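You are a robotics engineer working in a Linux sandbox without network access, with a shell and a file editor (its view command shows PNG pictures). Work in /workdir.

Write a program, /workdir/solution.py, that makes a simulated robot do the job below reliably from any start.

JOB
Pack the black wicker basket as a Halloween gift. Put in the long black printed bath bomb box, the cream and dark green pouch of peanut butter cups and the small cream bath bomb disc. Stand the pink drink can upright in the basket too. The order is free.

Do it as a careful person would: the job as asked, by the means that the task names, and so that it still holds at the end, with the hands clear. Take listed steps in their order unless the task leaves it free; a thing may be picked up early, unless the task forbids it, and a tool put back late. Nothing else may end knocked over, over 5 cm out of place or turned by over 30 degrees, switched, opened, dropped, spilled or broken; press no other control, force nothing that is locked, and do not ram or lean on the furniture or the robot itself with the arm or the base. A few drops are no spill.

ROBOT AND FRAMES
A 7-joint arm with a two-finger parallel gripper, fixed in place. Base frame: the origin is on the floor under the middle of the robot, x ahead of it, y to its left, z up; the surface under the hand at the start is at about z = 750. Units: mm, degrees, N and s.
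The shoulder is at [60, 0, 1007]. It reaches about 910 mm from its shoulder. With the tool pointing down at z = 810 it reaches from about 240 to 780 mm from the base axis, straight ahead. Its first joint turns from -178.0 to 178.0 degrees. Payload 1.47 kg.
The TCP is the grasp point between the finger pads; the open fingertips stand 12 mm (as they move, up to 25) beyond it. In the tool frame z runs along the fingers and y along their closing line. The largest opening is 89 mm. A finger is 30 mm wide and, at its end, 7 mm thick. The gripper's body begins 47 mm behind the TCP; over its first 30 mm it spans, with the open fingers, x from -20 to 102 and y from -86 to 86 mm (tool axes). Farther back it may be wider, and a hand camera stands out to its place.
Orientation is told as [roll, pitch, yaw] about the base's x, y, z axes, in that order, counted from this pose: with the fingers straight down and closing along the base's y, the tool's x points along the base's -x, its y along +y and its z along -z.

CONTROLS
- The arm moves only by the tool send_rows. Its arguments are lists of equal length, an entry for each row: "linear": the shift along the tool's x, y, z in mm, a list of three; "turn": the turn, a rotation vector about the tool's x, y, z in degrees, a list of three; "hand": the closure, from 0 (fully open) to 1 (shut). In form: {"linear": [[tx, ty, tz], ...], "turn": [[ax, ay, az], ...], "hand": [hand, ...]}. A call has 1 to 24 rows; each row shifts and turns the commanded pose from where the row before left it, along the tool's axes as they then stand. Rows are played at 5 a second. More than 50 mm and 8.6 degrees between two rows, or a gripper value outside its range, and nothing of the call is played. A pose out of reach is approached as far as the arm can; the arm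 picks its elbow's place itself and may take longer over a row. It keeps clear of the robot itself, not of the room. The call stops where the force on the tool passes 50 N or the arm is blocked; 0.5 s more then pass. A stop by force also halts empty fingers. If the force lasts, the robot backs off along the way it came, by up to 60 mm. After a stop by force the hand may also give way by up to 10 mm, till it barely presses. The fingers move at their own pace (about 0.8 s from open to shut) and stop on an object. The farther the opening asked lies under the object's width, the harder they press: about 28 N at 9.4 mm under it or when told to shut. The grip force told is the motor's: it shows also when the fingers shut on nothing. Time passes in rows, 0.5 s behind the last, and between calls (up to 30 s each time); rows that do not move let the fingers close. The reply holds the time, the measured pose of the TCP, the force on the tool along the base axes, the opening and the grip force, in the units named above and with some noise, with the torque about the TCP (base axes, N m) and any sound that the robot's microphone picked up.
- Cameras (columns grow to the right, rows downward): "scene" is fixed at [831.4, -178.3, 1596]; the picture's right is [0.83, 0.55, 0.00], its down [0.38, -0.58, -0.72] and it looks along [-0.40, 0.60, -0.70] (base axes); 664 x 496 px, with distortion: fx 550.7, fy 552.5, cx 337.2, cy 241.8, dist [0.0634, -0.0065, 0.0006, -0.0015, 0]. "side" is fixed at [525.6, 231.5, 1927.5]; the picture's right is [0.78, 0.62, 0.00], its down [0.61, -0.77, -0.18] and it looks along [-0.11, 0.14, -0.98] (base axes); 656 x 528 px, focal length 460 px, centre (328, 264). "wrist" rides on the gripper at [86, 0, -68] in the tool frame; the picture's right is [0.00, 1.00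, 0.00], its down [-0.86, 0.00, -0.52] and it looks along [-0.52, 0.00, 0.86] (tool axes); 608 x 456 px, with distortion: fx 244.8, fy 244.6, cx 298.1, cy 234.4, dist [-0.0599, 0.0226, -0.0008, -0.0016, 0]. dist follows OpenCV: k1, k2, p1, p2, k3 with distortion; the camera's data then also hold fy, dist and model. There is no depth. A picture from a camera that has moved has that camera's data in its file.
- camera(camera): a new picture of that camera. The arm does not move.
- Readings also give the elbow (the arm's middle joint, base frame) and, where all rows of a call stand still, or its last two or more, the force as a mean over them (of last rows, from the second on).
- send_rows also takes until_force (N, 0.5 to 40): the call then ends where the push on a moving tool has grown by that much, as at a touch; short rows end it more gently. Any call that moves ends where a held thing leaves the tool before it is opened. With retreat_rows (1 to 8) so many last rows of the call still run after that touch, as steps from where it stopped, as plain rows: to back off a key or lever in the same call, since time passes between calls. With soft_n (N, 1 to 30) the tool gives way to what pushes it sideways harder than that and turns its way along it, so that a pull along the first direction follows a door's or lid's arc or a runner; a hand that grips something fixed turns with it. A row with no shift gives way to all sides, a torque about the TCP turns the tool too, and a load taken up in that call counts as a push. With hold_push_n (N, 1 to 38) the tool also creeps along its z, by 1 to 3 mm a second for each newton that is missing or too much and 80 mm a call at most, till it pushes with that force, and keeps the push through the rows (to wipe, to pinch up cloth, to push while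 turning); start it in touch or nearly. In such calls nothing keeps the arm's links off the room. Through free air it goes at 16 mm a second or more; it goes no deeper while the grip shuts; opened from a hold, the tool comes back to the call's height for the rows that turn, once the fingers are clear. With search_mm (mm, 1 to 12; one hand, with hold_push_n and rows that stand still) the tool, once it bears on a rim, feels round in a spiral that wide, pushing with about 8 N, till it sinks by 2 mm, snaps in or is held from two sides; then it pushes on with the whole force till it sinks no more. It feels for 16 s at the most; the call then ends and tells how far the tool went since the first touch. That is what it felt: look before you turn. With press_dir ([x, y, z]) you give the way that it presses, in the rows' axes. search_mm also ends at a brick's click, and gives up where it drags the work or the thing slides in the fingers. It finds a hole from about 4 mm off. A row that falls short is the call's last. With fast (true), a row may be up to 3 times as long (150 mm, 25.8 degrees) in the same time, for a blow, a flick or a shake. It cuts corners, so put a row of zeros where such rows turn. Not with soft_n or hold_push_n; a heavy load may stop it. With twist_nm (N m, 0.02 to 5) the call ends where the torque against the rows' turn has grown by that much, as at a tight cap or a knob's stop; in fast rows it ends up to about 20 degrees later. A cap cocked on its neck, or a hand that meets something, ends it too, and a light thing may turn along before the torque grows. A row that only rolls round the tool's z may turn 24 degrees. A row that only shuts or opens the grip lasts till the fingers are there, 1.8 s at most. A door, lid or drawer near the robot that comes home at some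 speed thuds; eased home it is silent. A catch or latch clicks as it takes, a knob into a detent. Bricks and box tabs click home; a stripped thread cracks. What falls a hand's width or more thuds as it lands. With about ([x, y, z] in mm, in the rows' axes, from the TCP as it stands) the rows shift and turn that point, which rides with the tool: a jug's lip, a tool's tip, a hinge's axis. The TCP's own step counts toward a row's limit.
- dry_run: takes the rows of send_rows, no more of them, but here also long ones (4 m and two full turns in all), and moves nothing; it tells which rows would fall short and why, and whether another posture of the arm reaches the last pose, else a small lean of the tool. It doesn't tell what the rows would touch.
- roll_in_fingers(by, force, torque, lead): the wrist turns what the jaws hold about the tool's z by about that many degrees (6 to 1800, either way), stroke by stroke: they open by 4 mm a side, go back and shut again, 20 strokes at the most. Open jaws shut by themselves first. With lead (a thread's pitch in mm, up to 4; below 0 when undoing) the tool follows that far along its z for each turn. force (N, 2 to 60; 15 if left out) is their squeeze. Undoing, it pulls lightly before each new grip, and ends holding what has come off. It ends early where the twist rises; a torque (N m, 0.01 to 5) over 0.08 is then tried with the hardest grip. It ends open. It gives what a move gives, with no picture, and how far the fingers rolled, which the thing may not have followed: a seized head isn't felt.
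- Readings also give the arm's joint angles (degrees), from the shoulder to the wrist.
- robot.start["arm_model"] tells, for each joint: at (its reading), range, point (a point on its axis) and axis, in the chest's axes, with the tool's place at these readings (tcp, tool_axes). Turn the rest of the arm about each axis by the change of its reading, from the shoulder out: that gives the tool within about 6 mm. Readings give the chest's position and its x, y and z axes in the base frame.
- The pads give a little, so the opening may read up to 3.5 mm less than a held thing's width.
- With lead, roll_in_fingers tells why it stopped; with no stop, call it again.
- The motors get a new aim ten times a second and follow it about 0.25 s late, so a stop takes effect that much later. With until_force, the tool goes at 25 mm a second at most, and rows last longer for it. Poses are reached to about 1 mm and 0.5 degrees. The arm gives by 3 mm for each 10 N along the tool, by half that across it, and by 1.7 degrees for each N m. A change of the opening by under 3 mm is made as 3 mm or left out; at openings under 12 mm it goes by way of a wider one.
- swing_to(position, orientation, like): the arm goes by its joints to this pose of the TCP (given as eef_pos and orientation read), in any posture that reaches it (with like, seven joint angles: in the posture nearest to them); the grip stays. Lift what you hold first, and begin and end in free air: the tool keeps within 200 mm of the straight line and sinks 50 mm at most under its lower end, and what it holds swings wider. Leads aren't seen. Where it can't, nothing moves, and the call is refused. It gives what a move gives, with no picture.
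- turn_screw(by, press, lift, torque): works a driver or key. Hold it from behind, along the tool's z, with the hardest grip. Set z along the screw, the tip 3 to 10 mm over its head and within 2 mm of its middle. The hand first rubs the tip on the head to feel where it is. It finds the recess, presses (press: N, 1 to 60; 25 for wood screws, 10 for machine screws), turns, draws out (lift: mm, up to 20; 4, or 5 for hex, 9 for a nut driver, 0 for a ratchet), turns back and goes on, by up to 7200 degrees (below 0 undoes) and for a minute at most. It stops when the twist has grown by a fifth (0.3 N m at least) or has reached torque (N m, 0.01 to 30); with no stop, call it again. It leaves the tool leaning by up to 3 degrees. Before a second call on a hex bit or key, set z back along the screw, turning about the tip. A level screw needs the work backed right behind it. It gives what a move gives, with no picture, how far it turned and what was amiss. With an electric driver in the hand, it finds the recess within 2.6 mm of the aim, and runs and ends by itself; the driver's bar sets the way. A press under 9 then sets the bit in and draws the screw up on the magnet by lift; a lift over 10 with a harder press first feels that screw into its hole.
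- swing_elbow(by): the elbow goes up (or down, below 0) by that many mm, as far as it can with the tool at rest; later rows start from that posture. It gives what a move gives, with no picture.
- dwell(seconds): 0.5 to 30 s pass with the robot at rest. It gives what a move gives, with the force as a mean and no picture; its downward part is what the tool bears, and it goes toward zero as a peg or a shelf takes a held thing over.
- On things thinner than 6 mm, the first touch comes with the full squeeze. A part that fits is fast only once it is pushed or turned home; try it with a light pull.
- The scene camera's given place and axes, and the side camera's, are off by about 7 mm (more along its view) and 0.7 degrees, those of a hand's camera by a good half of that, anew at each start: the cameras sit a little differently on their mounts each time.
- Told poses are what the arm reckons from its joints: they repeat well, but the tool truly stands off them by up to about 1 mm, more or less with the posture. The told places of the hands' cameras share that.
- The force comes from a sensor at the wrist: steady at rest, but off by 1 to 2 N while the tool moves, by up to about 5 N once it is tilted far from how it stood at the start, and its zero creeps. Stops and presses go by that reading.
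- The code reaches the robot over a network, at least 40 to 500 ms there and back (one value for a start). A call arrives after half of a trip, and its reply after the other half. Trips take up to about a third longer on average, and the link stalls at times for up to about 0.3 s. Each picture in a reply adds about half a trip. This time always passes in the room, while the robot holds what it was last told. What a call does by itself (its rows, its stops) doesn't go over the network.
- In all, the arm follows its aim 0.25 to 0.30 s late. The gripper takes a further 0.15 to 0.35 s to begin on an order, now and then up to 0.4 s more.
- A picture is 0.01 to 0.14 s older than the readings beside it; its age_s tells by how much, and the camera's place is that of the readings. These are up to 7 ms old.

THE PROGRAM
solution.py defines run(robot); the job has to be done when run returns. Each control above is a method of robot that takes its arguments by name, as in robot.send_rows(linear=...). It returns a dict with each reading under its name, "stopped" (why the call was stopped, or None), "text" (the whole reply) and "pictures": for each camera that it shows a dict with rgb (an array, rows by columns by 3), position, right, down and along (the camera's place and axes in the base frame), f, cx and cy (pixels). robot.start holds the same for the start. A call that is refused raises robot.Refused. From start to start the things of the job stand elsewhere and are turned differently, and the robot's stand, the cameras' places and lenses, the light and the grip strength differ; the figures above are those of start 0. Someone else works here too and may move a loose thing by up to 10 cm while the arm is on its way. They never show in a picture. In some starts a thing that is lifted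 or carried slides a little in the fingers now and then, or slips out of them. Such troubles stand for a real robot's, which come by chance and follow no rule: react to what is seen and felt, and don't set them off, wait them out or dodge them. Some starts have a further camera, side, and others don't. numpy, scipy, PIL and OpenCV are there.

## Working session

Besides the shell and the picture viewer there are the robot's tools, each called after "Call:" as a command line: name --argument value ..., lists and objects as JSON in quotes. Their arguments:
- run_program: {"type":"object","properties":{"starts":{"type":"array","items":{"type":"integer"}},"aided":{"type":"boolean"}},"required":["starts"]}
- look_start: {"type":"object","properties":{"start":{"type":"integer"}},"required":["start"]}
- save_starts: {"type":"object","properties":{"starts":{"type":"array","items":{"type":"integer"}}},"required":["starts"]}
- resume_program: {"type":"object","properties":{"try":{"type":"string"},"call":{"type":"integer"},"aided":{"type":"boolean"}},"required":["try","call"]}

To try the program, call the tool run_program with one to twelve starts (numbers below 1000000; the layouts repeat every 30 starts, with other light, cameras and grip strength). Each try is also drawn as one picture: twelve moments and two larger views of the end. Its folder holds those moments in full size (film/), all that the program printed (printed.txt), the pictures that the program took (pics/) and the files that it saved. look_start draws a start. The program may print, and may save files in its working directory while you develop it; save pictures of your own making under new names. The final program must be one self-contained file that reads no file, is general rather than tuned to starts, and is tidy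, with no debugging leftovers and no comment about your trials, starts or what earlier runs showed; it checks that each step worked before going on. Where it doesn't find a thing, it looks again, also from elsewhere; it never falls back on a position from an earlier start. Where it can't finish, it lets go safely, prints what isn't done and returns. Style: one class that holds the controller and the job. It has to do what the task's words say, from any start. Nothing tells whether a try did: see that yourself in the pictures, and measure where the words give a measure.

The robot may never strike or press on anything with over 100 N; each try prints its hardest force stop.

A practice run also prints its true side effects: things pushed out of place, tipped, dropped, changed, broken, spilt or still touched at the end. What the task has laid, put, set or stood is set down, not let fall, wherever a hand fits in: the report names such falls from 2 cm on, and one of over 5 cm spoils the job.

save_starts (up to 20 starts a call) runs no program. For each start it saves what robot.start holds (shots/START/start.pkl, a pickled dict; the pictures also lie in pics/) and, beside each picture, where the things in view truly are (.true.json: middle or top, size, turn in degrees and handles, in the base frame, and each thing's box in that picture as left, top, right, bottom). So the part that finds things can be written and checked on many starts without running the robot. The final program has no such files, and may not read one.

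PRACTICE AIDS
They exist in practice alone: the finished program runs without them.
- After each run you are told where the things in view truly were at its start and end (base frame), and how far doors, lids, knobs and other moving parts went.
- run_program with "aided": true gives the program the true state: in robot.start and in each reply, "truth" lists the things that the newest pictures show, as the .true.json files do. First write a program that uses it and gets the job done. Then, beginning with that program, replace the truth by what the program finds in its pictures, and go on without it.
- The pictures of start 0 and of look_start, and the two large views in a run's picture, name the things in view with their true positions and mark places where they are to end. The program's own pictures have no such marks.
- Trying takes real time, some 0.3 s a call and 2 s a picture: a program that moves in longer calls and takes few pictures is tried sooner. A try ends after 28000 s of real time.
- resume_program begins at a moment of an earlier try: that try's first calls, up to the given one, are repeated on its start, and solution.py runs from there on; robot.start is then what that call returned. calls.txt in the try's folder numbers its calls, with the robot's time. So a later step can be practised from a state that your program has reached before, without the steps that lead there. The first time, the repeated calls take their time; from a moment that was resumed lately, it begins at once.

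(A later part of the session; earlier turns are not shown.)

```bash
cd /workdir && sed -n 720,1060p core.py
```

```text
                self.missed[name] = 0 if fit else self.missed[name] + 1
        self.map_clutter(views)

    def inspect(self):
        """Look into the basket from both ends; forget a new thing that is not in it, and a can that does not stand."""
        views = []
        for side in (-1, 1):
            spot = self.basket.pos + self.basket.frame @ [-40 * side, 0, 0]
            self.swing(*viewpoint(bearing(spot), np.hypot(*(spot - SHOULDER)[:2]), TRAVEL_Z, 15, 90 * side))
            if self.closure:
                self.open_to(FULL_OPENING)
            views.append(self.look())
        self.set_basket(self.refit(views, self.basket))
        for name, thing in list(self.things.items()):
            if thing.inside and (name == "can" or name not in self.confirmed):
                fit = self.refit(views, thing)
                if name == "can":
                    fit = max([fit] + self.search(views, name, True), key=lambda fit: self.belief(fit, thing.pos))
                    sound = fit.rest == "standing" and self.belief(fit, thing.pos) >= 0.25
                else:
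                    sound = fit.fill >= 0.2 or (name != "pouch" and fit.pixels < 150)
                if sound:
                    self.confirmed.add(name)
                else:
                    del self.things[name]
        return views

    def check_unmoved(self, things):
        """Make sure that the scene camera sees no more cloth within the things' outlines than it did in the survey."""
        views = [self.look_at_scene()] + self.scene_views
        cloths = [cv2.morphologyEx(np.uint8(view.cloth > 0.5), cv2.MORPH_OPEN, round_kernel(2)) for view in views]
        for thing in things:
            outline = self.mask(views[0], parts_of(thing))
            now, *before = (cloth[outline].sum() / (outline.sum() + 1) for cloth in cloths)
            if now > max(before) + (0.04 if thing.name == "basket" else 0.3):
                raise Setback(f"the {TITLES[thing.name]} has been moved")

    def set_basket(self, fit):
        """Take the basket's new pose, with its y axis away from the robot; its contents go along."""
        old = self.basket
        flip = 180 if dot(fit.frame[:, 1], fit.pos - SHOULDER if old is None else old.frame[:, 1]) < 0 else 0
        self.basket = new = placed("basket", "standing", fit.pos, fit.yaw + flip)
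        for name, thing in self.things.items():
            if thing.inside:
                xy = new.pos + new.frame @ old.frame.T @ (thing.pos - old.pos)
                self.things[name] = placed(name, thing.rest, xy, thing.yaw + new.yaw - old.yaw, True)

    # ------------------------------------------------------------ planning

    def map_room(self, without):
        """For each layer, how far each cell is from whatever reaches up into that layer."""
        heights = self.clutter.copy()
        u, v = np.abs(self.basket_coordinates(self.basket))
        wall = np.maximum.reduce([u - 158, v - 108, (u + v - 256) * 0.7])
        walled = (u < 187) & (v < 137) & (wall > -2)
        heights[(u < 187) & (v < 137)] = 0
        heights[walled] = TABLE_Z + RIM_HEIGHT * ramp(wall[walled], -4, 11)
        heights[(abs(u - 180) < 11) & (v < 62)] = TABLE_Z + HANDLE_HEIGHT
        for name, thing in self.things.items():
            if name != without:
                points = self.skins[name] @ thing.rot.T + thing.pos
                tops = np.zeros(heights.shape, np.float32)
                np.maximum.at(tops, tuple(to_cells(points).T[::-1]), points[:, 2])
                heights = np.maximum(heights, cv2.morphologyEx(tops, cv2.MORPH_CLOSE, np.ones((5, 5))))
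        layers = [cv2.distanceTransform(np.uint8(heights < TABLE_Z + LEVEL * (k - 1)), cv2.DIST_L2, 5)
                  for k in range(LEVELS)]
        self.room_map = np.uint8(CELL * (np.clip(layers, 0.5, 25) - 0.5))

    def room_cells(self, points):
        """The points' places in the flattened room map."""
        cells = to_cells(points).clip(60, np.array(MAP_SIZE) - 61)
        layer = ((points[..., 2] - TABLE_Z) / LEVEL).astype(np.int32).clip(1, LEVELS - 1)
        return (layer * MAP_SIZE[1] + cells[..., 1]) * MAP_SIZE[0] + cells[..., 0]

    def room(self, points):
        """The least sideways distance from the points to an obstacle."""
        return float(self.room_map.ravel()[self.room_cells(points)].min())

    def hand_skin(self, opening):
        if opening not in self.hand_skins:
            self.hand_skins[opening] = np.r_[skin(HAND_BODY, 16), skin(finger_parts(opening), 9)]
        return self.hand_skins[opening]

    def arm_room(self, path, opening):
        """The room for the hand, the wrist and the forearm's underside along a path."""
        wrist = posture(*path)[1]
        forearm = np.concatenate([(SHOULDER + wrist * [share, share, 1])[:, None] + circle(45, -45 + 100 * (1 - share))
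                                  for share in (1, 0.85, 0.7)], axis=1)
        return min(self.room(swept(self.hand_skin(opening), path)), self.room(forearm))

    def grips(self, thing):
        """The reachable grips on the thing that leave room for the open hand, cheapest first."""
        deeper = min(8 * self.handled["pouch"], 22) * (thing.name == "pouch")    # its top sags once it has been gripped
        found = []
        for kind in GRIPS.get((thing.name, thing.rest), ()):
            fingers = np.concatenate(finger_parts(kind.width) + finger_parts(kind.opening))
            yaw, lean, skew, along = np.array(list(itertools.product(kind.yaws, kind.leans, kind.skews, kind.along))).T
            for tilt in kind.tilts:
                tilted = turn("y", tilt) @ HAND_DOWN
                square = thing.frame @ turn("z", yaw[:, None]) @ tilted
                rot = thing.frame @ turn("zx", np.c_[yaw + skew, lean]) @ tilted
                height = max(kind.height - deeper, kind.top + 7 - (np.concatenate(HAND_BODY) @ tilted[2]).min())
                height = np.maximum(height, 3 - (fingers @ rot[:, 2].T).min(axis=0))
                offset = np.outer(along, thing.frame[:, 0]) + np.outer(thing.ground + height - thing.pos[2], UP)
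                pos = thing.pos + offset + kind.aside * thing.frame[:, 1]
                cost = (0.5 * abs(tilt) + 2 * abs(lean) + abs(skew) + 15 * ((lean != 0) | (skew != 0))
                        + 0.6 * abs(along) + height - kind.height + deeper + kind.extra + wrist_cost(pos, rot))
                if thing.name == "pouch":     # a hand that leans over its front can catch the seal on the far pad
                    cost += 5 * np.maximum(lean, 0)
                in_reach = reachable(pos, rot) & reachable(pos - 50 * rot[..., 2], rot)
                for k in np.flatnonzero(in_reach & (height <= kind.height + kind.slack)):
                    hold = Record(name=thing.name, width=kind.width, rest=kind.ends, rot=square[k].T @ thing.rot,
                                  pos=-square[k].T @ offset[k], lean=rot[k].T @ square[k])
                    found.append(Record(cost=cost[k], pos=pos[k], rot=rot[k], opening=kind.opening, hold=hold))
        return sorted(found, key=lambda grip: grip.cost)

    @staticmethod
    def approach(pos, rot):
        """The path from the travelling height to a grip; its last five poses run along the fingers."""
        rots = np.tile(rot, (5, 1, 1))
        last = drawn_in(pos - np.outer([100, 75, 50, 25, 0], rot[:, 2]), rots), rots
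        return joined(backward(upward(last[0][0], rot, TRAVEL_Z)), last)

    def slot(self, name):
        u, v, yaw = SLOTS[name]
        return placed(name, "standing", self.basket.pos + self.basket.frame @ [u, v, 0], self.basket.yaw + yaw, True)

    def packed(self, name):
        thing = self.things.get(name)
        return (thing is not None and thing.inside and name not in self.fallen
                and (name != "can" or thing.rest == "standing"))

    def places(self, hold, inside):
        """The best spots for the held thing in the basket or on the table, at different turns, cheapest first."""
        name, rooms, found = hold.name, self.room_map.ravel(), []
        unclaimed = np.ones(MAP_X.shape, np.uint8)
        for other in SLOTS:
            if other != name and not self.packed(other):
                cv2.fillConvexPoly(unclaimed, cv2.convexHull(to_cells(np.concatenate(parts_of(self.slot(other))))), 0)
        to_claims = CELL * cv2.distanceTransform(unclaimed, cv2.DIST_L2, 5).clip(0, 9).ravel()
        u, v = np.abs(self.basket_coordinates(self.basket))
        if inside:
            wish, wanted, spots = self.slot(name), 20, np.flatnonzero((u < 150) & (v < 100))
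            spins = range(0, 360, 15) if name in ("disc", "can") else (0, 180, -9, 171, 9, 189)
        else:
            wish, wanted, spins = placed(name, "standing", self.last_seen[name], 0), 90, range(0, 360, 20)
            spots = np.flatnonzero((cv2.erode(np.uint8(self.table), round_kernel(30)) > 0) & ((u > 200) | (v > 150))
                                   & (MAP_RADIUS < 720) & (MAP_X % 20 == 0) & (MAP_Y % 20 == 0))
        column, row = to_cells(wish.pos)
        home = row * MAP_SIZE[0] + column
        moves = (spots - home)[:, None]
        shifts = np.c_[MAP_X.flat[spots] - MAP_X.flat[home], MAP_Y.flat[spots] - MAP_Y.flat[home], 0 * spots]
        for spin in spins:
            target = placed(name, hold.rest, wish.pos, wish.yaw + spin, inside)
            rot = target.rot @ hold.rot.T
            pos = target.pos - rot @ hold.pos
            own = np.unique(self.room_cells(self.skins[name] @ target.rot.T + target.pos))
            cost = (0.2 * np.linalg.norm(shifts, axis=1) + squeeze(rooms[moves + own].min(axis=1), wanted)
                    + squeeze(to_claims[moves + np.unique(own % MAP_X.size)].min(axis=1) + 1, 14))
            kept = np.argsort(cost)[:500]
            cost, poses = cost[kept], [(pos, rot)]
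            if name == "can" and hold.rest == "lying":
                poses.append((target.pos + target.frame @ RAISING_GRIP[0], target.frame @ RAISING_GRIP[1]))
            for at, axes in poses:
                hand = np.unique(self.room_cells(self.hand_skin(self.release_opening(hold)) @ axes.T + at))
                tool = at + shifts[kept], np.tile(axes, (len(kept), 1, 1))
                cost += (squeeze(rooms[moves[kept] + hand].min(axis=1), 0.65 * wanted)
                         + np.where(reachable(*tool), wrist_cost(*tool), np.inf))
            if np.isfinite(cost).any():
                shift = shifts[kept[cost.argmin()]]
                found.append(Record(cost=cost.min(), pos=pos + shift, rot=rot,
                                    thing=placed(name, hold.rest, target.pos + shift, target.yaw, inside)))
        return sorted(found, key=lambda place: place.cost)[:4]

    @staticmethod
    def release_opening(hold):
        """The pouch springs back and follows the fingers, so they open fully for it."""
        return FULL_OPENING if hold.name == "pouch" else hold.width + 14

    def carry(self, pos, rot, hold, place):
        """The cheapest way up, across and down from a tool pose to a place; None if there is none."""
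        load = self.skins[hold.name] @ hold.rot.T + hold.pos
        gap = CARRY_GAP + 12 * (hold.name == "pouch")
        lowest = max(pos[2], place.pos[2] + gap + (RIM_HEIGHT + 8 if place.thing.inside else 20))
        best = Record(cost=np.inf)
        for long_way in (False, True):
            for extra in range(0, 130, 16):
                cost = 0.15 * extra + 20 * long_way
                if cost >= best.cost:
                    break
                up, down = upward(pos, rot, lowest + extra), backward(upward(place.pos, place.rot, lowest + extra))
                over = across((up[0][-1], rot), (down[0][0], place.rot), long_way)
                whole = joined(up, over, down)
                if not reachable(*whole).all() or np.abs(np.diff(posture(*whole)[0], axis=0)).max() > 40:
                    break
                rising = swept(np.r_[load, load @ hold.lean.T], up)[min(2, len(up[0]) - 1):]
                cost += (squeeze(self.room(rising) + 2, 14) + squeeze(self.room(swept(load, over) - gap * UP), 30)
                         + squeeze(self.room(swept(load, down)), 8))
                if cost < best.cost:
                    cost += squeeze(self.arm_room(whole, hold.width), 8)
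                if cost < best.cost:
                    best = Record(cost=cost, up=up, over=over, down=down, place=place, gap=gap)
        return best

    def kept_low(self, carry, hold):
        """The carry's way up and across, rising only where something is in the way: what slips then falls less."""
        load = self.skins[hold.name] @ hold.rot.T + hold.pos
        (up, _), (over, rots) = carry.up, carry.over
        drops = np.zeros(len(over))
        for k in range(len(over)):
            for drop in np.arange(10, (drops[k - 1] if k else over[0, 2] - up[0, 2] - CARRY_GAP) + 1, 10):
                step = over[k:k + 2] - drop * UP, rots[k:k + 2]
                sagged = swept(load, step) - (CARRY_GAP - LEVEL) * UP
                if (sagged[..., 2].min() < TABLE_Z or self.room(sagged - (carry.gap - CARRY_GAP) * UP) < 30
                        or self.arm_room(step, hold.width) < 30 or not reachable(*step).all()):
                    break
                drops[k] = drop
        below = up[:, 2] < over[0, 2] - drops[0] - 5
        levels = np.c_[np.r_[drops[0], drops[:-1]], np.r_[drops[:-1], 0]].ravel()
        return joined((up[below], carry.up[1][below]),
                      (over.repeat(2, axis=0) - np.outer(levels, UP), rots.repeat(2, axis=0)))

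    def plan_carry(self, pos, rot, hold, places, limit=np.inf):
        best = None
        for place in places:
            if place.cost >= limit - 10:
                break
            carry = self.carry(pos, rot, hold, place)
            if place.cost + carry.cost < limit:
                best, limit = carry, place.cost + carry.cost
                best.cost = limit
        return best

    def grip_room(self, grip):
        return self.arm_room(self.approach(grip.pos, grip.rot), grip.opening)

    def plan_grip(self, thing, inside):
        """The cheapest grip on the thing with which it can also be carried and set down."""
        best, places = Record(total=np.inf), {}
        for grip in self.grips(thing):
            if grip.cost >= best.total - 20:
                break
            if inside and thing.name == "can" and grip.hold.rest == "lying":
                continue
            grip.room = self.grip_room(grip)
            cost = grip.cost + squeeze(grip.room, 24)
            if cost >= best.total - 20:
                continue
            kind = (grip.hold.width, *np.round(grip.hold.pos), *np.round(grip.hold.rot[:, 2], 2))
            if kind not in places:
                places[kind] = self.places(grip.hold, inside)
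            carry = self.plan_carry(grip.pos, grip.rot, grip.hold, places[kind], best.total - cost)
            if carry:
                best, grip.total, grip.inside, grip.carry = grip, cost + carry.cost, inside, carry
        return best

    def press(self, spot, rot, opening, side, stroke):
        """Pressing on a spot with the fingertips' edge on that side, then a stroke from there; None if out of reach."""
        tips = np.concatenate(finger_parts(opening)) @ rot.T
        heights = tips @ (UP + side)
        pos = spot - tips[heights < heights.min() + 2].mean(axis=0)
        stroke = np.r_[stroke, stroke[-1] - np.outer([10, 20, 30, 40], rot[:, 2])]
        path = pos + stroke, np.tile(rot, (len(stroke), 1, 1))
        if not reachable(*path).all():
            return None
        path = joined(self.approach(pos, rot), path)
        room = self.arm_room(path, opening) * reachable(*path).all()
        return Record(pos=pos, rot=rot, opening=opening, stroke=stroke, room=room, hold=None)

    def plan_tipping(self, box):
        """The lying box is too wide for the fingers: the best way to press on a long edge and pull it upright."""
        best = Record(total=np.inf)
        for frame in (box.frame, box.frame @ turn("z", 180)):
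            stood = placed("box", "standing", box.pos + 65 * frame[:, 1], box.yaw, box.inside)
            room = self.room(self.skins["box"] @ stood.rot.T + stood.pos)
            if room < 1 or not covers(self.table, box.pos + 130 * frame[:, 1]):
                continue
            choices = itertools.product(TIPPING_HANDS, (0, 12, 24), (1, -1), (0, -40, 40))
            for (spin, lean, opening), tilt, way, along in choices:
                rot = frame @ turn("zxy", [way * spin - 90, -lean, way * tilt]) @ HAND_DOWN
                cost = lean + tilt + 0.2 * spin + 0.5 * abs(along)
                move = cost < best.total and self.press(box.pos + frame @ [along, 42, 20], rot, opening, frame[:, 1],
                                                        TIPPING_STROKE @ frame.T)
                if move:
                    move.total = cost + squeeze(min(move.room, room), 40)
                    best = min(best, move, key=lambda move: move.total)
        return best

    def plan_drag(self, thing):
        """The best way to slide the box or the lying can, by pressing on it, to where the hand has room for it."""
        lies_flat = (thing.name, thing.rest) == ("box", "lying")

        def crowding(shift):
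            points = self.skins[thing.name] @ thing.rot.T + thing.pos + shift
            return np.maximum(10.0 - self.room_map.ravel()[self.room_cells(points)], 0).sum()

        def prospect(shift):
            moved = placed(thing.name, thing.rest, thing.pos + shift, thing.yaw)
            if lies_flat:
                return self.plan_tipping(moved).total + (0 if covers(self.table, parts_of(moved)[0]) else np.inf)
            return min([np.inf] + [grip.cost + squeeze(self.grip_room(grip), 40) for grip in self.grips(moved)[:30]])

        goals = []
        for heading in range(0, 360, 20 if lies_flat else 180):    # sideways, it would roll or topple
            for length in range(20, 261, 20):
                shift = thing.frame @ turn("z", heading) @ [length, 0, 0]
                if crowding(shift) > 1.2 * crowding(0) or not covers(self.table, thing.pos + shift * (1 + 80 / length)):
                    break
                if length % 40 == 0:
                    goals.append((0.3 * length + prospect(shift), shift))
        best, top = Record(total=np.inf), RESTS[thing.name][thing.rest][1] + 2
        for cost, shift in sorted(goals, key=lambda goal: goal[0]):
            stroke = np.linspace(0, 1.15 * shift, int(np.linalg.norm(shift) / 8)) - 5 * UP    # the tips slide a little
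            for tilt, yaw, along in itertools.product((0, 15, 30), range(0, 360, 30), (0, -30, 30)):
                rot, own = thing.frame @ turn("yz", [tilt, yaw]) @ HAND_DOWN, cost + tilt + 0.5 * abs(along)
                move = own < best.total and self.press(thing.pos + thing.frame @ [along, 0, top], rot, 24, 0, stroke)
                if move:
                    move.total = own + squeeze(move.room, 24)
                    best = min(best, move, key=lambda move: move.total)
        return best

    def plan(self, thing, pack=True):
        """How to get the thing into the basket or, where that is too hard, into a better pose on the table."""
        self.map_room(thing.name)
        may_shift = self.shifted[thing.name] < 7
        if (thing.name, thing.rest) == ("box", "lying"):
            moves = [self.plan_tipping(thing)]
        else:
            moves = [self.plan_grip(thing, inside=True)] if pack else []
            if may_shift and (not pack or moves[0].total > 200):
                moves.append(self.plan_grip(thing, inside=False))
        may_drag = not thing.inside and (thing.name == "box" or (thing.name, thing.rest) == ("can", "lying"))
        if may_shift and may_drag and all(move.total == np.inf or move.room < 8 for move in moves):
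            moves.append(self.plan_drag(thing))
        for detour in moves[pack:]:
            detour.total += 60
        best = min(moves, key=lambda move: move.total, default=Record(total=np.inf))
        return best if best.total < np.inf else None

    def choose(self):
        """The next thing to move and its grip.
```

```bash
cd /workdir && sed -n 1060,1400p core.py
```

```text
        """The next thing to move and its grip.

        The tall box and pouch keep the hand from setting lower things down beside them, so they wait their turn.
        If one of them hems in the thing whose turn it is, it is moved aside on the table; the can is simply packed.
        """
        waiting = [name for name in SLOTS if not self.packed(name)]
        for name in waiting:
            if name in self.things:
                break
            if self.missed[name] < 3:
                raise Setback(f"the {TITLES[name]} was not found")
        first, *others = [self.things[name] for name in waiting if name in self.things]
        grip = self.plan(first)
        if grip is None and first.inside and first.name in self.fallen:
            self.fallen.remove(first.name)
            self.left_fallen.add(first.name)
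            raise Setback(f"the {TITLES[first.name]} fell into the basket and cannot be gripped there")
        for other in sorted(others, key=lambda thing: np.linalg.norm(thing.pos - first.pos)):
            is_can, gap = other.name == "can", np.linalg.norm(other.pos - first.pos)
            if (gap < 260 if grip is None else gap < 170 and grip.room < (16 if is_can else 6)):
                other_grip = self.plan(other, pack=is_can)
                if other_grip:
                    return other, other_grip
        if grip:
            return first, grip
        for other in others if self.idle_looks >= 3 else ():
            other_grip = self.plan(other)
            if other_grip:
                return other, other_grip
        raise Setback(f"there is no way to grip and carry the {TITLES[first.name]}")

    # ------------------------------------------------------------ moving

    def note(self, reply):
        self.reply = reply
        self.pos = np.array(reply["eef_pos"], float)
        self.rot = turn("xyz", reply["orientation"]) @ HAND_DOWN
        self.opening = float(np.clip(reply["opening"], 0, FULL_OPENING))
        return reply

    def follow(self, path, step=40, **guard):
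        """Move through the path's poses; returns why the move was stopped, or None."""
        rows, pos, rot = [], self.pos, self.rot
        for goal, goal_rot in zip(*path):
            swing = Rotation.from_matrix(rot.T @ goal_rot).as_rotvec(degrees=True)
            count = int(np.ceil(max(np.linalg.norm(goal - pos) / step, np.linalg.norm(swing) / 8) - 1e-6))
            for k in range(count):
                axes = rot @ Rotation.from_rotvec(swing * k / count, degrees=True).as_matrix()
                rows.append(((axes.T @ (goal - pos) / count).tolist(), (swing / count).tolist()))
            pos, rot = goal, goal_rot
        for first in range(0, len(rows), 24):
            linear, turns = map(list, zip(*rows[first:first + 24]))
            self.note(self.robot.send_rows(linear=linear, turn=turns, hand=[self.closure] * len(linear), **guard))
            if self.reply["stopped"]:
                return self.reply["stopped"]
        if np.linalg.norm(self.pos - pos) > 8:
            raise Setback("the arm fell short of a pose")
        return None

    def travel(self, path, **options):
        """Follow a path on which nothing should be touched or lost."""
        stop = self.follow(path, **options)
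        if stop:
            raise Setback(stop)

    def swing(self, pos, rot):
        """Bring the empty hand to a pose high above the table."""
        if self.pos[2] < TRAVEL_Z - 10:
            self.travel(upward(self.pos, self.rot, TRAVEL_Z))
        angles = Rotation.from_matrix(rot @ HAND_DOWN).as_euler("xyz", degrees=True)
        try:
            self.note(self.robot.swing_to(position=pos.tolist(), orientation=angles.tolist(),
                                          like=posture(pos, rot)[0].tolist()))
        except self.robot.Refused:
            ways = [across((self.pos, self.rot), (pos, rot), long_way) for long_way in (False, True)]
            self.travel(min(ways, key=lambda way: np.abs(posture(*way)[0][:, 6]).max()))
        if self.reply["stopped"]:
            raise Setback(self.reply["stopped"])

    def open_to(self, opening):
        self.closure = 1 - opening / FULL_OPENING
        for _ in range(3):
            self.note(self.robot.send_rows(linear=[[0, 0, 0]], turn=[[0, 0, 0]], hand=[self.closure]))
            if not self.reply["stopped"]:
                break

    def load(self, seconds=0.6):
        """The downward force on the resting tool."""
        return -self.note(self.robot.dwell(seconds=seconds))["mean force"][2]

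    # ------------------------------------------------------------ the job

    def holding(self):
        return self.held is not None and self.opening > 0.5 and abs(self.opening - self.held.width) < 7

    def bare_share(self, view, thing):
        """How much of the thing's outline shows the cloth instead of it."""
        return self.rate([self.evidence(view, thing.name, thing.inside)], thing).bare

    def recheck(self, view, thing):
        """The thing's pose as the view shows it, provided that it is still about where it was."""
        fit = self.refit([view], thing)
        along, sideways, _ = thing.frame.T @ (fit.pos - thing.pos)
        is_long = thing.name in ("box", "pouch")
        if (abs(along) > (35 if is_long else 14) or abs(sideways) > 14 or fit.bare > 0.3
                or abs(fit.yaw - thing.yaw) > (12 if is_long else 25)):
            raise Setback(f"the {TITLES[thing.name]} is not where it was")
        trust = 0.5 if thing.name == "disc" else 1    # a gleam on the cloth can pass for a part of the disc
        xy = thing.pos + trust * thing.frame @ [0 if is_long else along, sideways, 0]
        return placed(thing.name, thing.rest, xy, thing.yaw + trust * (fit.yaw - thing.yaw), thing.inside)

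    def check_in_place(self, thing):
        view = self.look()
        if self.bare_share(view, thing) > 0.12:
            self.recheck(view, thing)

    def draw_near(self, thing, grip):
        """Bring the open hand over the thing and look; returns the thing as seen, and the path to the grip on it."""
        path = self.approach(grip.pos, grip.rot)
        self.swing(path[0][0], grip.rot)
        self.open_to(grip.opening)
        self.travel(part_of(path, 0, -4))
        seen = self.recheck(self.look(), thing)
        spin = seen.frame @ thing.frame.T
        return seen, self.approach(seen.pos + spin @ (grip.pos - thing.pos), spin @ grip.rot)

    def press_and_pull(self, thing, move):
        """Come down on the thing till the fingertips touch it, and make the planned stroke."""
        thing, path = self.draw_near(thing, move)
        pos, rot = path[0][-1], path[1][-1]
        self.travel(joined(part_of(path, -5, -1), ([pos + 8 * UP], [rot])), until_force=5)
        self.check_in_place(thing)
        self.idle_looks = 0
        if self.follow(([pos - 8 * UP], [rot]), step=1, until_force=5):
            self.follow((self.pos + move.stroke, [rot] * len(move.stroke)))

    def pick_up(self, thing, grip):
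        """Come down on the thing, looking on the way, and close the fingers on it."""
        seen, path = self.draw_near(thing, grip)
        try:
            self.travel(part_of(path, -5, -2), until_force=5)
            self.check_in_place(seen)
            self.travel(part_of(path, -2, None), until_force=5)
            if self.bare_share(self.look(), seen) > (0.55 if thing.name == "disc" else 0.35):    # shade tans the disc
                raise Setback(f"the {TITLES[thing.name]} is not between the fingers")
            self.check_unmoved([self.basket] + [t for t in self.things.values() if not t.inside and t is not thing])
            self.held = grip.hold
            self.handled[thing.name] += 1
            self.idle_looks = 0
            del self.things[thing.name]
            self.confirmed.discard(thing.name)
            self.open_to(0)
            if not self.holding():
                self.open_to(grip.opening)
                self.held = None
                raise Setback(f"the fingers did not close on the {TITLES[thing.name]}")
        except Setback:
            self.follow(([path[0][-5]], [path[1][-5]]), step=15)
            raise

    def put_down(self, inside, planned=None):
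        """Carry the held thing into the basket or to a free spot on the table, and let go of it there."""
        hold, title = self.held, TITLES[self.held.name]
        carry = self.plan_carry(self.pos, self.rot, hold, self.places(hold, inside)) or planned
        if carry is None:
            raise Setback(f"there is no way to set the {title} down")
        path = self.kept_low(carry, hold)
        self.travel(part_of(path, 1, 2), step=13)
        self.travel(part_of(path, 2, None), step=28)
        if not self.holding():
            raise Setback(f"the {title} has left the fingers")
        if inside:
            self.check_unmoved([self.basket])
        laden = self.load()
        self.lower(carry)
        self.things[hold.name], self.last_seen[hold.name] = carry.place.thing, carry.place.thing.pos
        self.fallen.discard(hold.name)
        self.left_fallen.discard(hold.name)
        self.let_go(laden)

    def let_go(self, laden):
        """Open and rise. The pouch's seal can catch on a finger: then its weight stays there, and the hand dips."""
        hold, pos, rot = self.held, self.pos, self.rot
        self.open_to(self.release_opening(hold))
        self.held = None
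        for dip in (0, 15, 30, 45, 45):
            for rise in (18, 36, 54) if hold.name == "pouch" else (50,):
                self.travel(upward(self.pos, rot, pos[2] + rise), step=13)
                if hold.name == "pouch" and all(self.load(wait) > max(laden - 1.3, 0.9) for wait in (0.6, 3, 0.6)):
                    break
            else:
                return
            self.follow(([pos - dip * UP], [rot]), step=5, until_force=6)
        self.snagged = True
        raise Setback("the pouch stands, but its seal is caught on a finger")

    def lower(self, carry):
        """Lower the held thing till it rests. A touch that comes early counts only if it comes again."""
        place, touch = carry.place, np.inf
        high = carry.down[0][:, 2] > place.pos[2] + 40
        stop = self.follow((carry.down[0][high], carry.down[1][high]), until_force=5)
        for _ in range(6):
            if stop and "left the tool" in stop:
                raise Setback(stop)
            below = carry.down[0][:, 2] < self.pos[2] - 5
            stop = self.follow(joined((carry.down[0][below], carry.down[1][below]),
                                      ([place.pos - 10 * UP], [place.rot])), step=3, until_force=3)
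            if self.pos[2] < place.pos[2] + 4 or abs(self.pos[2] - touch) < 2.5:
                break
            touch = self.pos[2]
        if self.pos[2] > place.pos[2] + 42 or not self.holding():
            raise Setback(f"the {TITLES[self.held.name]} did not come to rest where it should")

    def recover(self):
        """After a setback: stand what is still in the hand on the table, and open the hand."""
        if self.held:
            self.note(self.robot.dwell(seconds=1))
            self.last_seen[self.held.name] = self.pos
            if not self.holding():
                self.fallen.add(self.held.name)
            else:
                try:
                    self.put_down(inside=False)
                except (Setback, self.robot.Refused):
                    if self.snagged:
                        raise
                    if self.holding():
                        self.follow(([self.pos * [1, 1, 0] + TABLE_Z * UP], [self.rot]), until_force=4)
                        self.open_to(self.release_opening(self.held))
            self.held = None
        if self.pos[2] < TRAVEL_Z - 10:
            self.follow(upward(self.pos, self.rot, TRAVEL_Z), step=20)
        self.open_to(FULL_OPENING)

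    def pack_found(self):
        """Pack every thing whose place is known, checking the basket after each."""
        while not all(self.packed(name) for name in self.things):
            thing, grip = self.choose()
            self.map_room(thing.name)
            if grip.hold is None:
                self.press_and_pull(thing, grip)
            else:
                self.pick_up(thing, grip)
                self.put_down(grip.inside, grip.carry)
            if grip.hold is None or not grip.inside:
                self.shifted[thing.name] += 1
                raise Setback(f"the {TITLES[thing.name]} had to be moved on the table first")
            known = list(self.things)
            self.inspect()
            for name in known:
                if name not in self.things:
                    raise Setback(f"the {TITLES[name]} is not seen where it was put")

    def pack(self):
        """Do the job; after each setback, look afresh. Give up when four looks in a row lead to no grip."""
        self.map_table([self.make_view(camera, self.robot.start) for camera in self.robot.start["pictures"]])
        for attempt in range(20):
            self.idle_looks += 1
            try:
                self.survey((0, 8, -8)[attempt % 3])
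                self.pack_found()
                missing = [TITLES[name] for name in SLOTS if name not in self.things]
                if not missing:
                    break
                raise Setback("not found: " + ", ".join(missing))
            except (Setback, self.robot.Refused) as setback:
                print(f"Setback: {setback}.")
                if not self.snagged:
                    with contextlib.suppress(Setback, self.robot.Refused):
                        self.recover()
            if self.snagged or self.idle_looks >= 4:
                break
        self.report()

    def report(self):
        faults = [f"the {TITLES[name]} is not packed" for name in SLOTS if not self.packed(name)]
        faults += [f"the {TITLES[name]} fell and was not set down by hand" for name in self.left_fallen]
        if self.snagged:
            faults.append("the hand cannot be taken clear without dropping the pouch")
        print("Not done: " + "; ".join(faults) + "." if faults else "The basket is packed.")


def run(robot):
    BasketPacker(robot).pack()
```

```bash
cd /workdir && cp core.py solution.py && cp core.py core_v8.py && python -c "import solution"
```

```text
(no output)
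```

Call:
run_program --starts '[400,401,402,403,404,405,406,407,408,409,410,411]'

```text
start 400: the program ran to its end; ended at 289 s after 126 calls; force stops 0; side effects: none; picture: runs/058_start400/film.png
truly, at the start (base frame, mm): black bath bomb box middle [648.0, 70.0, 804.0], turned -114.0 degrees; boo basket middle [415.0, -120.0, 846.0], turned 90.0 degrees; pouch of peanut butter cups middle [620.0, -568.0, 847.0], turned 77.0 degrees; drink can middle [679.0, 326.0, 807.0], turned 122.0 degrees; basket top [415.0, -120.0, 756.0], turned 90.0 degrees; bath bomb disc middle [340.0, 401.0, 773.0], turned -111.0 degrees
truly, at the end (base frame, mm): black bath bomb box middle [395.0, -124.0, 810.0], turned 81.0 degrees; boo basket middle [415.0, -120.0, 846.0], turned 90.0 degrees; pouch of peanut butter cups middle [450.0, -207.0, 851.0]; drink can middle [471.0, -56.0, 813.0], turned 77.0 degrees; basket top [415.0, -120.0, 756.0], turned 90.0 degrees; bath bomb disc middle [350.0, -27.0, 779.0], turned -15.0 degrees; bath bomb box flap middle [414.0, 1.0, 809.0], turned to 0.0 degrees (shut 0.0, open 150.0)
truly, parts that move: bath bomb box flap turns from 0 (shut) to 150 (open) degrees: 0 at the start, 0 to 0 on the way, 0 at the end; kitchen scale tare button slides from 0 (shut) to 2 (open) mm: -0 at the start, -0 to -0 on the way, -0 at the end; ink pad lid turns from 0 (shut) to 180 (open) degrees: 180 at the start, 180 to 180 on the way, 180 at the end; pumpkin lamp button slides from 0 (shut) to 2 (open) mm: -0 at the start, -0 to -0 on the way, -0 at the end
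The basket is packed.

start 401: the program ran to its end; ended at 309 s after 136 calls; force stops 0; side effects: none; picture: runs/058_start401/film.png
truly, at the start (base frame, mm): black bath bomb box middle [637.0, -456.0, 804.0], turned 132.0 degrees; boo basket middle [279.0, -308.0, 846.0], turned 45.0 degrees; pouch of peanut butter cups middle [99.0, -744.0, 847.0], turned 135.0 degrees; drink can middle [551.0, -214.0, 807.0], turned -14.0 degrees; basket top [279.0, -308.0, 756.0], turned 45.0 degrees; bath bomb disc middle [523.0, 51.0, 773.0], turned 76.0 degrees
truly, at the end (base frame, mm): black bath bomb box middle [251.0, -282.0, 810.0], turned 27.0 degrees; boo basket middle [279.0, -308.0, 846.0], turned 45.0 degrees; pouch of peanut butter cups middle [225.0, -363.0, 850.0]; drink can middle [365.0, -305.0, 813.0], turned 32.0 degrees; basket top [279.0, -308.0, 756.0], turned 45.0 degrees; bath bomb disc middle [293.0, -217.0, 779.0], turned 45.0 degrees; bath bomb box flap middle [363.0, -224.0, 809.0], turned to 0.0 degrees (shut 0.0, open 150.0)
truly, parts that move: bath bomb box flap turns from 0 (shut) to 150 (open) degrees: 0 at the start, 0 to 0 on the way, 0 at the end; ink pad lid turns from 0 (shut) to 180 (open) degrees: 180 at the start, 180 to 180 on the way, 180 at the end; pumpkin lamp button slides from 0 (shut) to 2 (open) mm: -0 at the start, -0 to -0 on the way, -0 at the end
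The basket is packed.

start 402: the program ran to its end; ended at 284 s after 127 calls; force stops 0; side effects: none; picture: runs/058_start402/film.png
truly, at the start (base frame, mm): black bath bomb box middle [547.0, 596.0, 804.0], turned -164.0 degrees; boo basket middle [484.0, 244.0, 846.0], turned 135.0 degrees; pouch of peanut butter cups middle [793.0, 127.0, 847.0], turned 171.0 degrees; drink can middle [300.0, 505.0, 807.0], turned 69.0 degrees; basket top [484.0, 244.0, 756.0], turned 135.0 degrees; bath bomb disc middle [269.0, 378.0, 773.0], turned 136.0 degrees
truly, at the end (base frame, mm): black bath bomb box middle [464.0, 246.0, 810.0], turned -54.0 degrees; boo basket middle [484.0, 244.0, 846.0], turned 135.0 degrees; pouch of peanut butter cups middle [563.0, 256.0, 851.0]; drink can middle [478.0, 334.0, 813.0], turned 39.0 degrees; basket top [484.0, 244.0, 756.0], turned 135.0 degrees; bath bomb disc middle [375.0, 264.0, 779.0], turned 15.0 degrees; bath bomb box flap middle [539.0, 144.0, 809.0], turned to 0.0 degrees (shut 0.0, open 150.0)
truly, parts that move: bath bomb box flap turns from 0 (shut) to 150 (open) degrees: 0 at the start, 0 to 0 on the way, 0 at the end; ink pad lid turns from 0 (shut) to 180 (open) degrees: 180 at the start, 180 to 180 on the way, 180 at the end; pumpkin lamp button slides from 0 (shut) to 2 (open) mm: -0 at the start, -0 to -0 on the way, -0 at the end
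The basket is packed.

start 403: the program ran to its end; ended at 285 s after 134 calls; force stops 0; side effects: none; picture: runs/058_start403/film.png
truly, at the start (base frame, mm): black bath bomb box middle [843.0, -163.0, 804.0], turned -14.0 degrees; boo basket middle [515.0, -70.0, 846.0], turned 90.0 degrees; pouch of peanut butter cups middle [576.0, -316.0, 847.0], turned 174.0 degrees; drink can middle [762.0, 232.0, 807.0], turned 173.0 degrees; basket top [515.0, -70.0, 756.0], turned 90.0 degrees; bath bomb disc middle [438.0, 402.0, 773.0], turned 180.0 degrees
truly, at the end (base frame, mm): black bath bomb box middle [494.0, -77.0, 810.0], turned -100.0 degrees; boo basket middle [515.0, -70.0, 846.0], turned 90.0 degrees; pouch of peanut butter cups middle [598.0, -157.0, 851.0]; drink can middle [572.0, -8.0, 813.0], turned 142.0 degrees; basket top [515.0, -70.0, 756.0], turned 90.0 degrees; bath bomb disc middle [450.0, 16.0, 779.0], turned 180.0 degrees; bath bomb box flap middle [473.0, -202.0, 809.0], turned to 0.0 degrees (shut 0.0, open 150.0)
truly, parts that move: ink pad lid turns from 0 (shut) to 180 (open) degrees: 180 at the start, 180 to 180 on the way, 180 at the end; bath bomb box flap turns from 0 (shut) to 150 (open) degrees: 0 at the start, 0 to 0 on the way, 0 at the end
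The basket is packed.

start 404: the program ran to its end; ended at 338 s after 169 calls; force stops 0; side effects: none; picture: runs/058_start404/film.png
truly, at the start (base frame, mm): black bath bomb box middle [566.0, 593.0, 804.0], turned -43.0 degrees; boo basket middle [414.0, 244.0, 846.0], turned 135.0 degrees; pouch of peanut butter cups middle [786.0, 84.0, 847.0], turned -139.0 degrees; drink can middle [322.0, 602.0, 807.0], turned 68.0 degrees; basket top [414.0, 244.0, 756.0], turned 135.0 degrees; bath bomb disc middle [139.0, 397.0, 773.0], turned -144.0 degrees; pouch of crispy chocolates middle [166.0, 682.0, 845.0], turned 123.0 degrees
truly, at the end (base frame, mm): black bath bomb box middle [394.0, 229.0, 810.0], turned -57.0 degrees; boo basket middle [414.0, 244.0, 846.0], turned 135.0 degrees; pouch of peanut butter cups middle [466.0, 212.0, 851.0]; drink can middle [402.0, 333.0, 813.0], turned 56.0 degrees; basket top [414.0, 244.0, 756.0], turned 135.0 degrees; bath bomb disc middle [321.0, 256.0, 779.0], turned 134.0 degrees
truly, parts that move: bath bomb box flap turns from 0 (shut) to 150 (open) degrees: 0 at the start, 0 to 0 on the way, 0 at the end; ink pad lid turns from 0 (shut) to 180 (open) degrees: 180 at the start, 180 to 180 on the way, 180 at the end; pumpkin lamp button slides from 0 (shut) to 2 (open) mm: -0 at the start, -0 to -0 on the way, -0 at the end
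Setback: the drink can is not where it was.
The basket is packed.

start 405: the program ran to its end; ended at 327 s after 135 calls; force stops 0; side effects: none; picture: runs/058_start405/film.png
truly, at the start (base frame, mm): black bath bomb box middle [576.0, -562.0, 804.0], turned -114.0 degrees; boo basket middle [279.0, -308.0, 846.0], turned 45.0 degrees; pouch of peanut butter cups middle [127.0, -750.0, 847.0], turned 95.0 degrees; drink can middle [467.0, 6.0, 807.0], turned 123.0 degrees; basket top [279.0, -308.0, 756.0], turned 45.0 degrees; bath bomb disc middle [414.0, -62.0, 773.0], turned -154.0 degrees
truly, at the end (base frame, mm): black bath bomb box middle [266.0, -290.0, 810.0], turned 37.0 degrees; boo basket middle [279.0, -308.0, 846.0], turned 45.0 degrees; pouch of peanut butter cups middle [285.0, -416.0, 851.0]; drink can middle [356.0, -301.0, 813.0], turned 78.0 degrees; basket top [279.0, -308.0, 756.0], turned 45.0 degrees; bath bomb disc middle [330.0, -195.0, 779.0], turned 45.0 degrees; bath bomb box flap middle [368.0, -215.0, 809.0], turned to 0.0 degrees (shut 0.0, open 150.0)
truly, parts that move: bath bomb box flap turns from 0 (shut) to 150 (open) degrees: 0 at the start, 0 to 0 on the way, 0 at the end; ink pad lid turns from 0 (shut) to 180 (open) degrees: 180 at the start, 180 to 180 on the way, 180 at the end; pumpkin lamp button slides from 0 (shut) to 2 (open) mm: -0 at the start, -0 to -0 on the way, -0 at the end
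The basket is packed.

start 406: the program ran to its end; ended at 377 s after 171 calls; force stops 0; side effects: peanut pouch is still touched; picture: runs/058_start406/film.png
truly, at the start (base frame, mm): black bath bomb box middle [515.0, 622.0, 804.0], turned -162.0 degrees; boo basket middle [378.0, 279.0, 846.0], turned 135.0 degrees; pouch of peanut butter cups middle [767.0, 140.0, 847.0], turned -143.0 degrees; drink can middle [398.0, 680.0, 807.0], turned -140.0 degrees; basket top [378.0, 279.0, 756.0], turned 135.0 degrees; bath bomb disc middle [-15.0, 598.0, 773.0], turned -72.0 degrees
truly, at the end (base frame, mm): black bath bomb box middle [364.0, 270.0, 810.0], turned -54.0 degrees; boo basket middle [378.0, 279.0, 846.0], turned 135.0 degrees; pouch of peanut butter cups middle [491.0, 272.0, 849.0]; drink can middle [372.0, 377.0, 813.0], turned -156.0 degrees; basket top [378.0, 279.0, 756.0], turned 135.0 degrees; bath bomb disc middle [275.0, 309.0, 779.0], turned -30.0 degrees; bath bomb box flap middle [438.0, 168.0, 809.0], turned to -0.0 degrees (shut 0.0, open 150.0); wooden gift tag middle [728.0, 304.0, 752.0], turned 85.0 degrees; wooden gift tag middle [767.0, 378.0, 752.0], turned 143.0 degrees; ink pad middle [668.0, -54.0, 757.0], turned 135.0 degrees; ink pad lid middle [617.0, -105.0, 753.0], turned to 180.0 degrees (shut 0.0, open 180.0)
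truly, parts that move: bath bomb box flap turns from 0 (shut) to 150 (open) degrees: 0 at the start, 0 to 0 on the way, -0 at the end; ink pad lid turns from 0 (shut) to 180 (open) degrees: 180 at the start, 180 to 180 on the way, 180 at the end; kitchen scale tare button slides from 0 (shut) to 2 (open) mm: -0 at the start, -0 to -0 on the way, -0 at the end; pumpkin lamp button slides from 0 (shut) to 2 (open) mm: -0 at the start, -0 to -0 on the way, -0 at the end
Setback: the drink can is not where it was.
Setback: the pouch stands, but its seal is caught on a finger.
Not done: the hand cannot be taken clear without dropping the pouch.

start 407: the program ran to its end; ended at 520 s after 248 calls; force stops 0; side effects: none; picture: runs/058_start407/film.png
truly, at the start (base frame, mm): black bath bomb box middle [704.0, 525.0, 804.0], turned 31.0 degrees; boo basket middle [414.0, 315.0, 846.0], turned 135.0 degrees; pouch of peanut butter cups middle [816.0, 86.0, 847.0], turned -146.0 degrees; drink can middle [54.0, 657.0, 807.0], turned -13.0 degrees; basket top [414.0, 315.0, 756.0], turned 135.0 degrees; bath bomb disc middle [134.0, 501.0, 773.0], turned -65.0 degrees
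truly, at the end (base frame, mm): black bath bomb box middle [398.0, 312.0, 810.0], turned 126.0 degrees; boo basket middle [414.0, 315.0, 846.0], turned 135.0 degrees; pouch of peanut butter cups middle [489.0, 323.0, 846.0]; drink can middle [411.0, 403.0, 813.0], turned 96.0 degrees; basket top [414.0, 315.0, 756.0], turned 135.0 degrees; bath bomb disc middle [326.0, 330.0, 779.0], turned -43.0 degrees; bath bomb box flap middle [324.0, 415.0, 809.0], turned to 0.0 degrees (shut 0.0, open 150.0)
truly, parts that move: ink pad lid turns from 0 (shut) to 180 (open) degrees: 180 at the start, 180 to 180 on the way, 180 at the end; bath bomb box flap turns from 0 (shut) to 150 (open) degrees: 0 at the start, 0 to 0 on the way, 0 at the end; kitchen scale tare button slides from 0 (shut) to 2 (open) mm: -0 at the start, -0 to -0 on the way, -0 at the end; pumpkin lamp button slides from 0 (shut) to 2 (open) mm: -0 at the start, -0 to -0 on the way, -0 at the end
Setback: the drink can is not where it was.
Setback: stopped in row 13: the held thing left the tool; the commanded pose is now the measured one.
Setback: the drink can had to be moved on the table first.
The basket is packed.

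start 408: the program ran to its end; ended at 259 s after 123 calls; force stops 0; side effects: none; picture: runs/058_start408/film.png
truly, at the start (base frame, mm): black bath bomb box middle [636.0, 514.0, 804.0], turned 175.0 degrees; boo basket middle [449.0, 279.0, 846.0], turned 135.0 degrees; pouch of peanut butter cups middle [772.0, 114.0, 847.0], turned 117.0 degrees; drink can middle [387.0, 696.0, 807.0], turned 135.0 degrees; basket top [449.0, 279.0, 756.0], turned 135.0 degrees; bath bomb disc middle [247.0, 448.0, 773.0], turned 87.0 degrees
truly, at the end (base frame, mm): black bath bomb box middle [429.0, 279.0, 810.0], turned -54.0 degrees; boo basket middle [449.0, 279.0, 846.0], turned 135.0 degrees; pouch of peanut butter cups middle [521.0, 264.0, 851.0]; drink can middle [447.0, 364.0, 813.0], turned 105.0 degrees; basket top [449.0, 279.0, 756.0], turned 135.0 degrees; bath bomb disc middle [342.0, 301.0, 779.0], turned 15.0 degrees; bath bomb box flap middle [503.0, 177.0, 809.0], turned to 0.0 degrees (shut 0.0, open 150.0)
truly, parts that move: bath bomb box flap turns from 0 (shut) to 150 (open) degrees: 0 at the start, 0 to 0 on the way, 0 at the end; ink pad lid turns from 0 (shut) to 180 (open) degrees: 180 at the start, 180 to 180 on the way, 180 at the end; pumpkin lamp button slides from 0 (shut) to 2 (open) mm: -0 at the start, -0 to -0 on the way, -0 at the end
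The basket is packed.

start 409: the program ran to its end; ended at 1007 s after 415 calls; force stops 0; side effects: none; picture: runs/058_start409/film.png
truly, at the start (base frame, mm): black bath bomb box middle [809.0, -44.0, 804.0], turned 72.0 degrees; boo basket middle [415.0, -20.0, 846.0], turned 90.0 degrees; pouch of peanut butter cups middle [524.0, -309.0, 847.0], turned -170.0 degrees; drink can middle [447.0, 368.0, 807.0], turned -93.0 degrees; basket top [415.0, -20.0, 756.0], turned 90.0 degrees; bath bomb disc middle [337.0, 334.0, 773.0], turned 33.0 degrees
truly, at the end (base frame, mm): black bath bomb box middle [398.0, -23.0, 810.0], turned -90.0 degrees; boo basket middle [415.0, -20.0, 846.0], turned 90.0 degrees; pouch of peanut butter cups middle [462.0, -102.0, 851.0]; drink can middle [466.0, 41.0, 813.0], turned -171.0 degrees; basket top [415.0, -20.0, 756.0], turned 90.0 degrees; bath bomb disc middle [327.0, 181.0, 758.0], turned -87.0 degrees
truly, parts that move: bath bomb box flap turns from 0 (shut) to 150 (open) degrees: 0 at the start, 0 to 0 on the way, 0 at the end; ink pad lid turns from 0 (shut) to 180 (open) degrees: 180 at the start, 180 to 180 on the way, 180 at the end; pumpkin lamp button slides from 0 (shut) to 2 (open) mm: -0 at the start, -0 to -0 on the way, -0 at the end
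Setback: stopped in row 5: the held thing left the tool; the commanded pose is now the measured one.
Setback: there is no way to grip and carry the bath bomb disc.
Setback: there is no way to grip and carry the bath bomb disc.
Setback: there is no way to grip and carry the bath bomb disc.
Setback: there is no way to grip and carry the bath bomb disc.
Setback: there is no way to grip and carry the bath bomb disc.
Setback: there is no way to grip and carry the bath bomb disc.
Setback: there is no way to grip and carry the bath bomb disc.
Setback: there is no way to grip and carry the bath bomb disc.
Setback: there is no way to grip and carry the bath bomb disc.
Setback: there is no way to grip and carry the bath bomb disc.
Setback: there is no way to grip and carry the bath bomb disc.
Not done: the bath bomb disc is not packed.

start 410: the program ran to its end; ended at 277 s after 126 calls; force stops 0; side effects: none; picture: runs/058_start410/film.png
truly, at the start (base frame, mm): black bath bomb box middle [730.0, 435.0, 804.0], turned 107.0 degrees; boo basket middle [484.0, 244.0, 846.0], turned 135.0 degrees; pouch of peanut butter cups middle [845.0, 55.0, 847.0], turned -56.0 degrees; drink can middle [316.0, 480.0, 807.0], turned -24.0 degrees; basket top [484.0, 244.0, 756.0], turned 135.0 degrees; bath bomb disc middle [210.0, 575.0, 773.0], turned 126.0 degrees
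truly, at the end (base frame, mm): black bath bomb box middle [474.0, 232.0, 810.0], turned -54.0 degrees; boo basket middle [484.0, 244.0, 846.0], turned 135.0 degrees; pouch of peanut butter cups middle [583.0, 227.0, 843.0]; drink can middle [472.0, 340.0, 813.0], turned 6.0 degrees; basket top [484.0, 244.0, 756.0], turned 135.0 degrees; bath bomb disc middle [393.0, 259.0, 779.0], turned -45.0 degrees; bath bomb box flap middle [548.0, 129.0, 809.0], turned to -0.0 degrees (shut 0.0, open 150.0)
truly, parts that move: ink pad lid turns from 0 (shut) to 180 (open) degrees: 180 at the start, 180 to 180 on the way, 180 at the end; kitchen scale tare button slides from 0 (shut) to 2 (open) mm: -0 at the start, -0 to -0 on the way, -0 at the end; bath bomb box flap turns from 0 (shut) to 150 (open) degrees: 0 at the start, 0 to 0 on the way, -0 at the end; pumpkin lamp button slides from 0 (shut) to 2 (open) mm: -0 at the start, -0 to -0 on the way, -0 at the end
The basket is packed.

start 411: the program ran to its end; ended at 367 s after 164 calls; force stops 0; side effects: none; picture: runs/058_start411/film.png
truly, at the start (base frame, mm): black bath bomb box middle [628.0, -604.0, 804.0], turned -179.0 degrees; boo basket middle [350.0, -449.0, 846.0], turned 45.0 degrees; pouch of peanut butter cups middle [211.0, -751.0, 847.0], turned 53.0 degrees; drink can middle [641.0, -365.0, 807.0], turned -158.0 degrees; basket top [350.0, -449.0, 756.0], turned 45.0 degrees; bath bomb disc middle [566.0, -144.0, 773.0], turned 177.0 degrees
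truly, at the end (base frame, mm): black bath bomb box middle [345.0, -433.0, 810.0], turned -144.0 degrees; boo basket middle [350.0, -449.0, 846.0], turned 45.0 degrees; pouch of peanut butter cups middle [327.0, -534.0, 847.0]; drink can middle [437.0, -447.0, 813.0], turned -108.0 degrees; basket top [350.0, -449.0, 756.0], turned 45.0 degrees; bath bomb disc middle [368.0, -343.0, 779.0], turned 150.0 degrees; bath bomb box flap middle [243.0, -508.0, 809.0], turned to 0.0 degrees (shut 0.0, open 150.0)
truly, parts that move: bath bomb box flap turns from 0 (shut) to 150 (open) degrees: 0 at the start, 0 to 0 on the way, 0 at the end; ink pad lid turns from 0 (shut) to 180 (open) degrees: 180 at the start, 180 to 180 on the way, 180 at the end
Setback: stopped in row 10: the held thing left the tool; the commanded pose is now the measured one.
The basket is packed.
```

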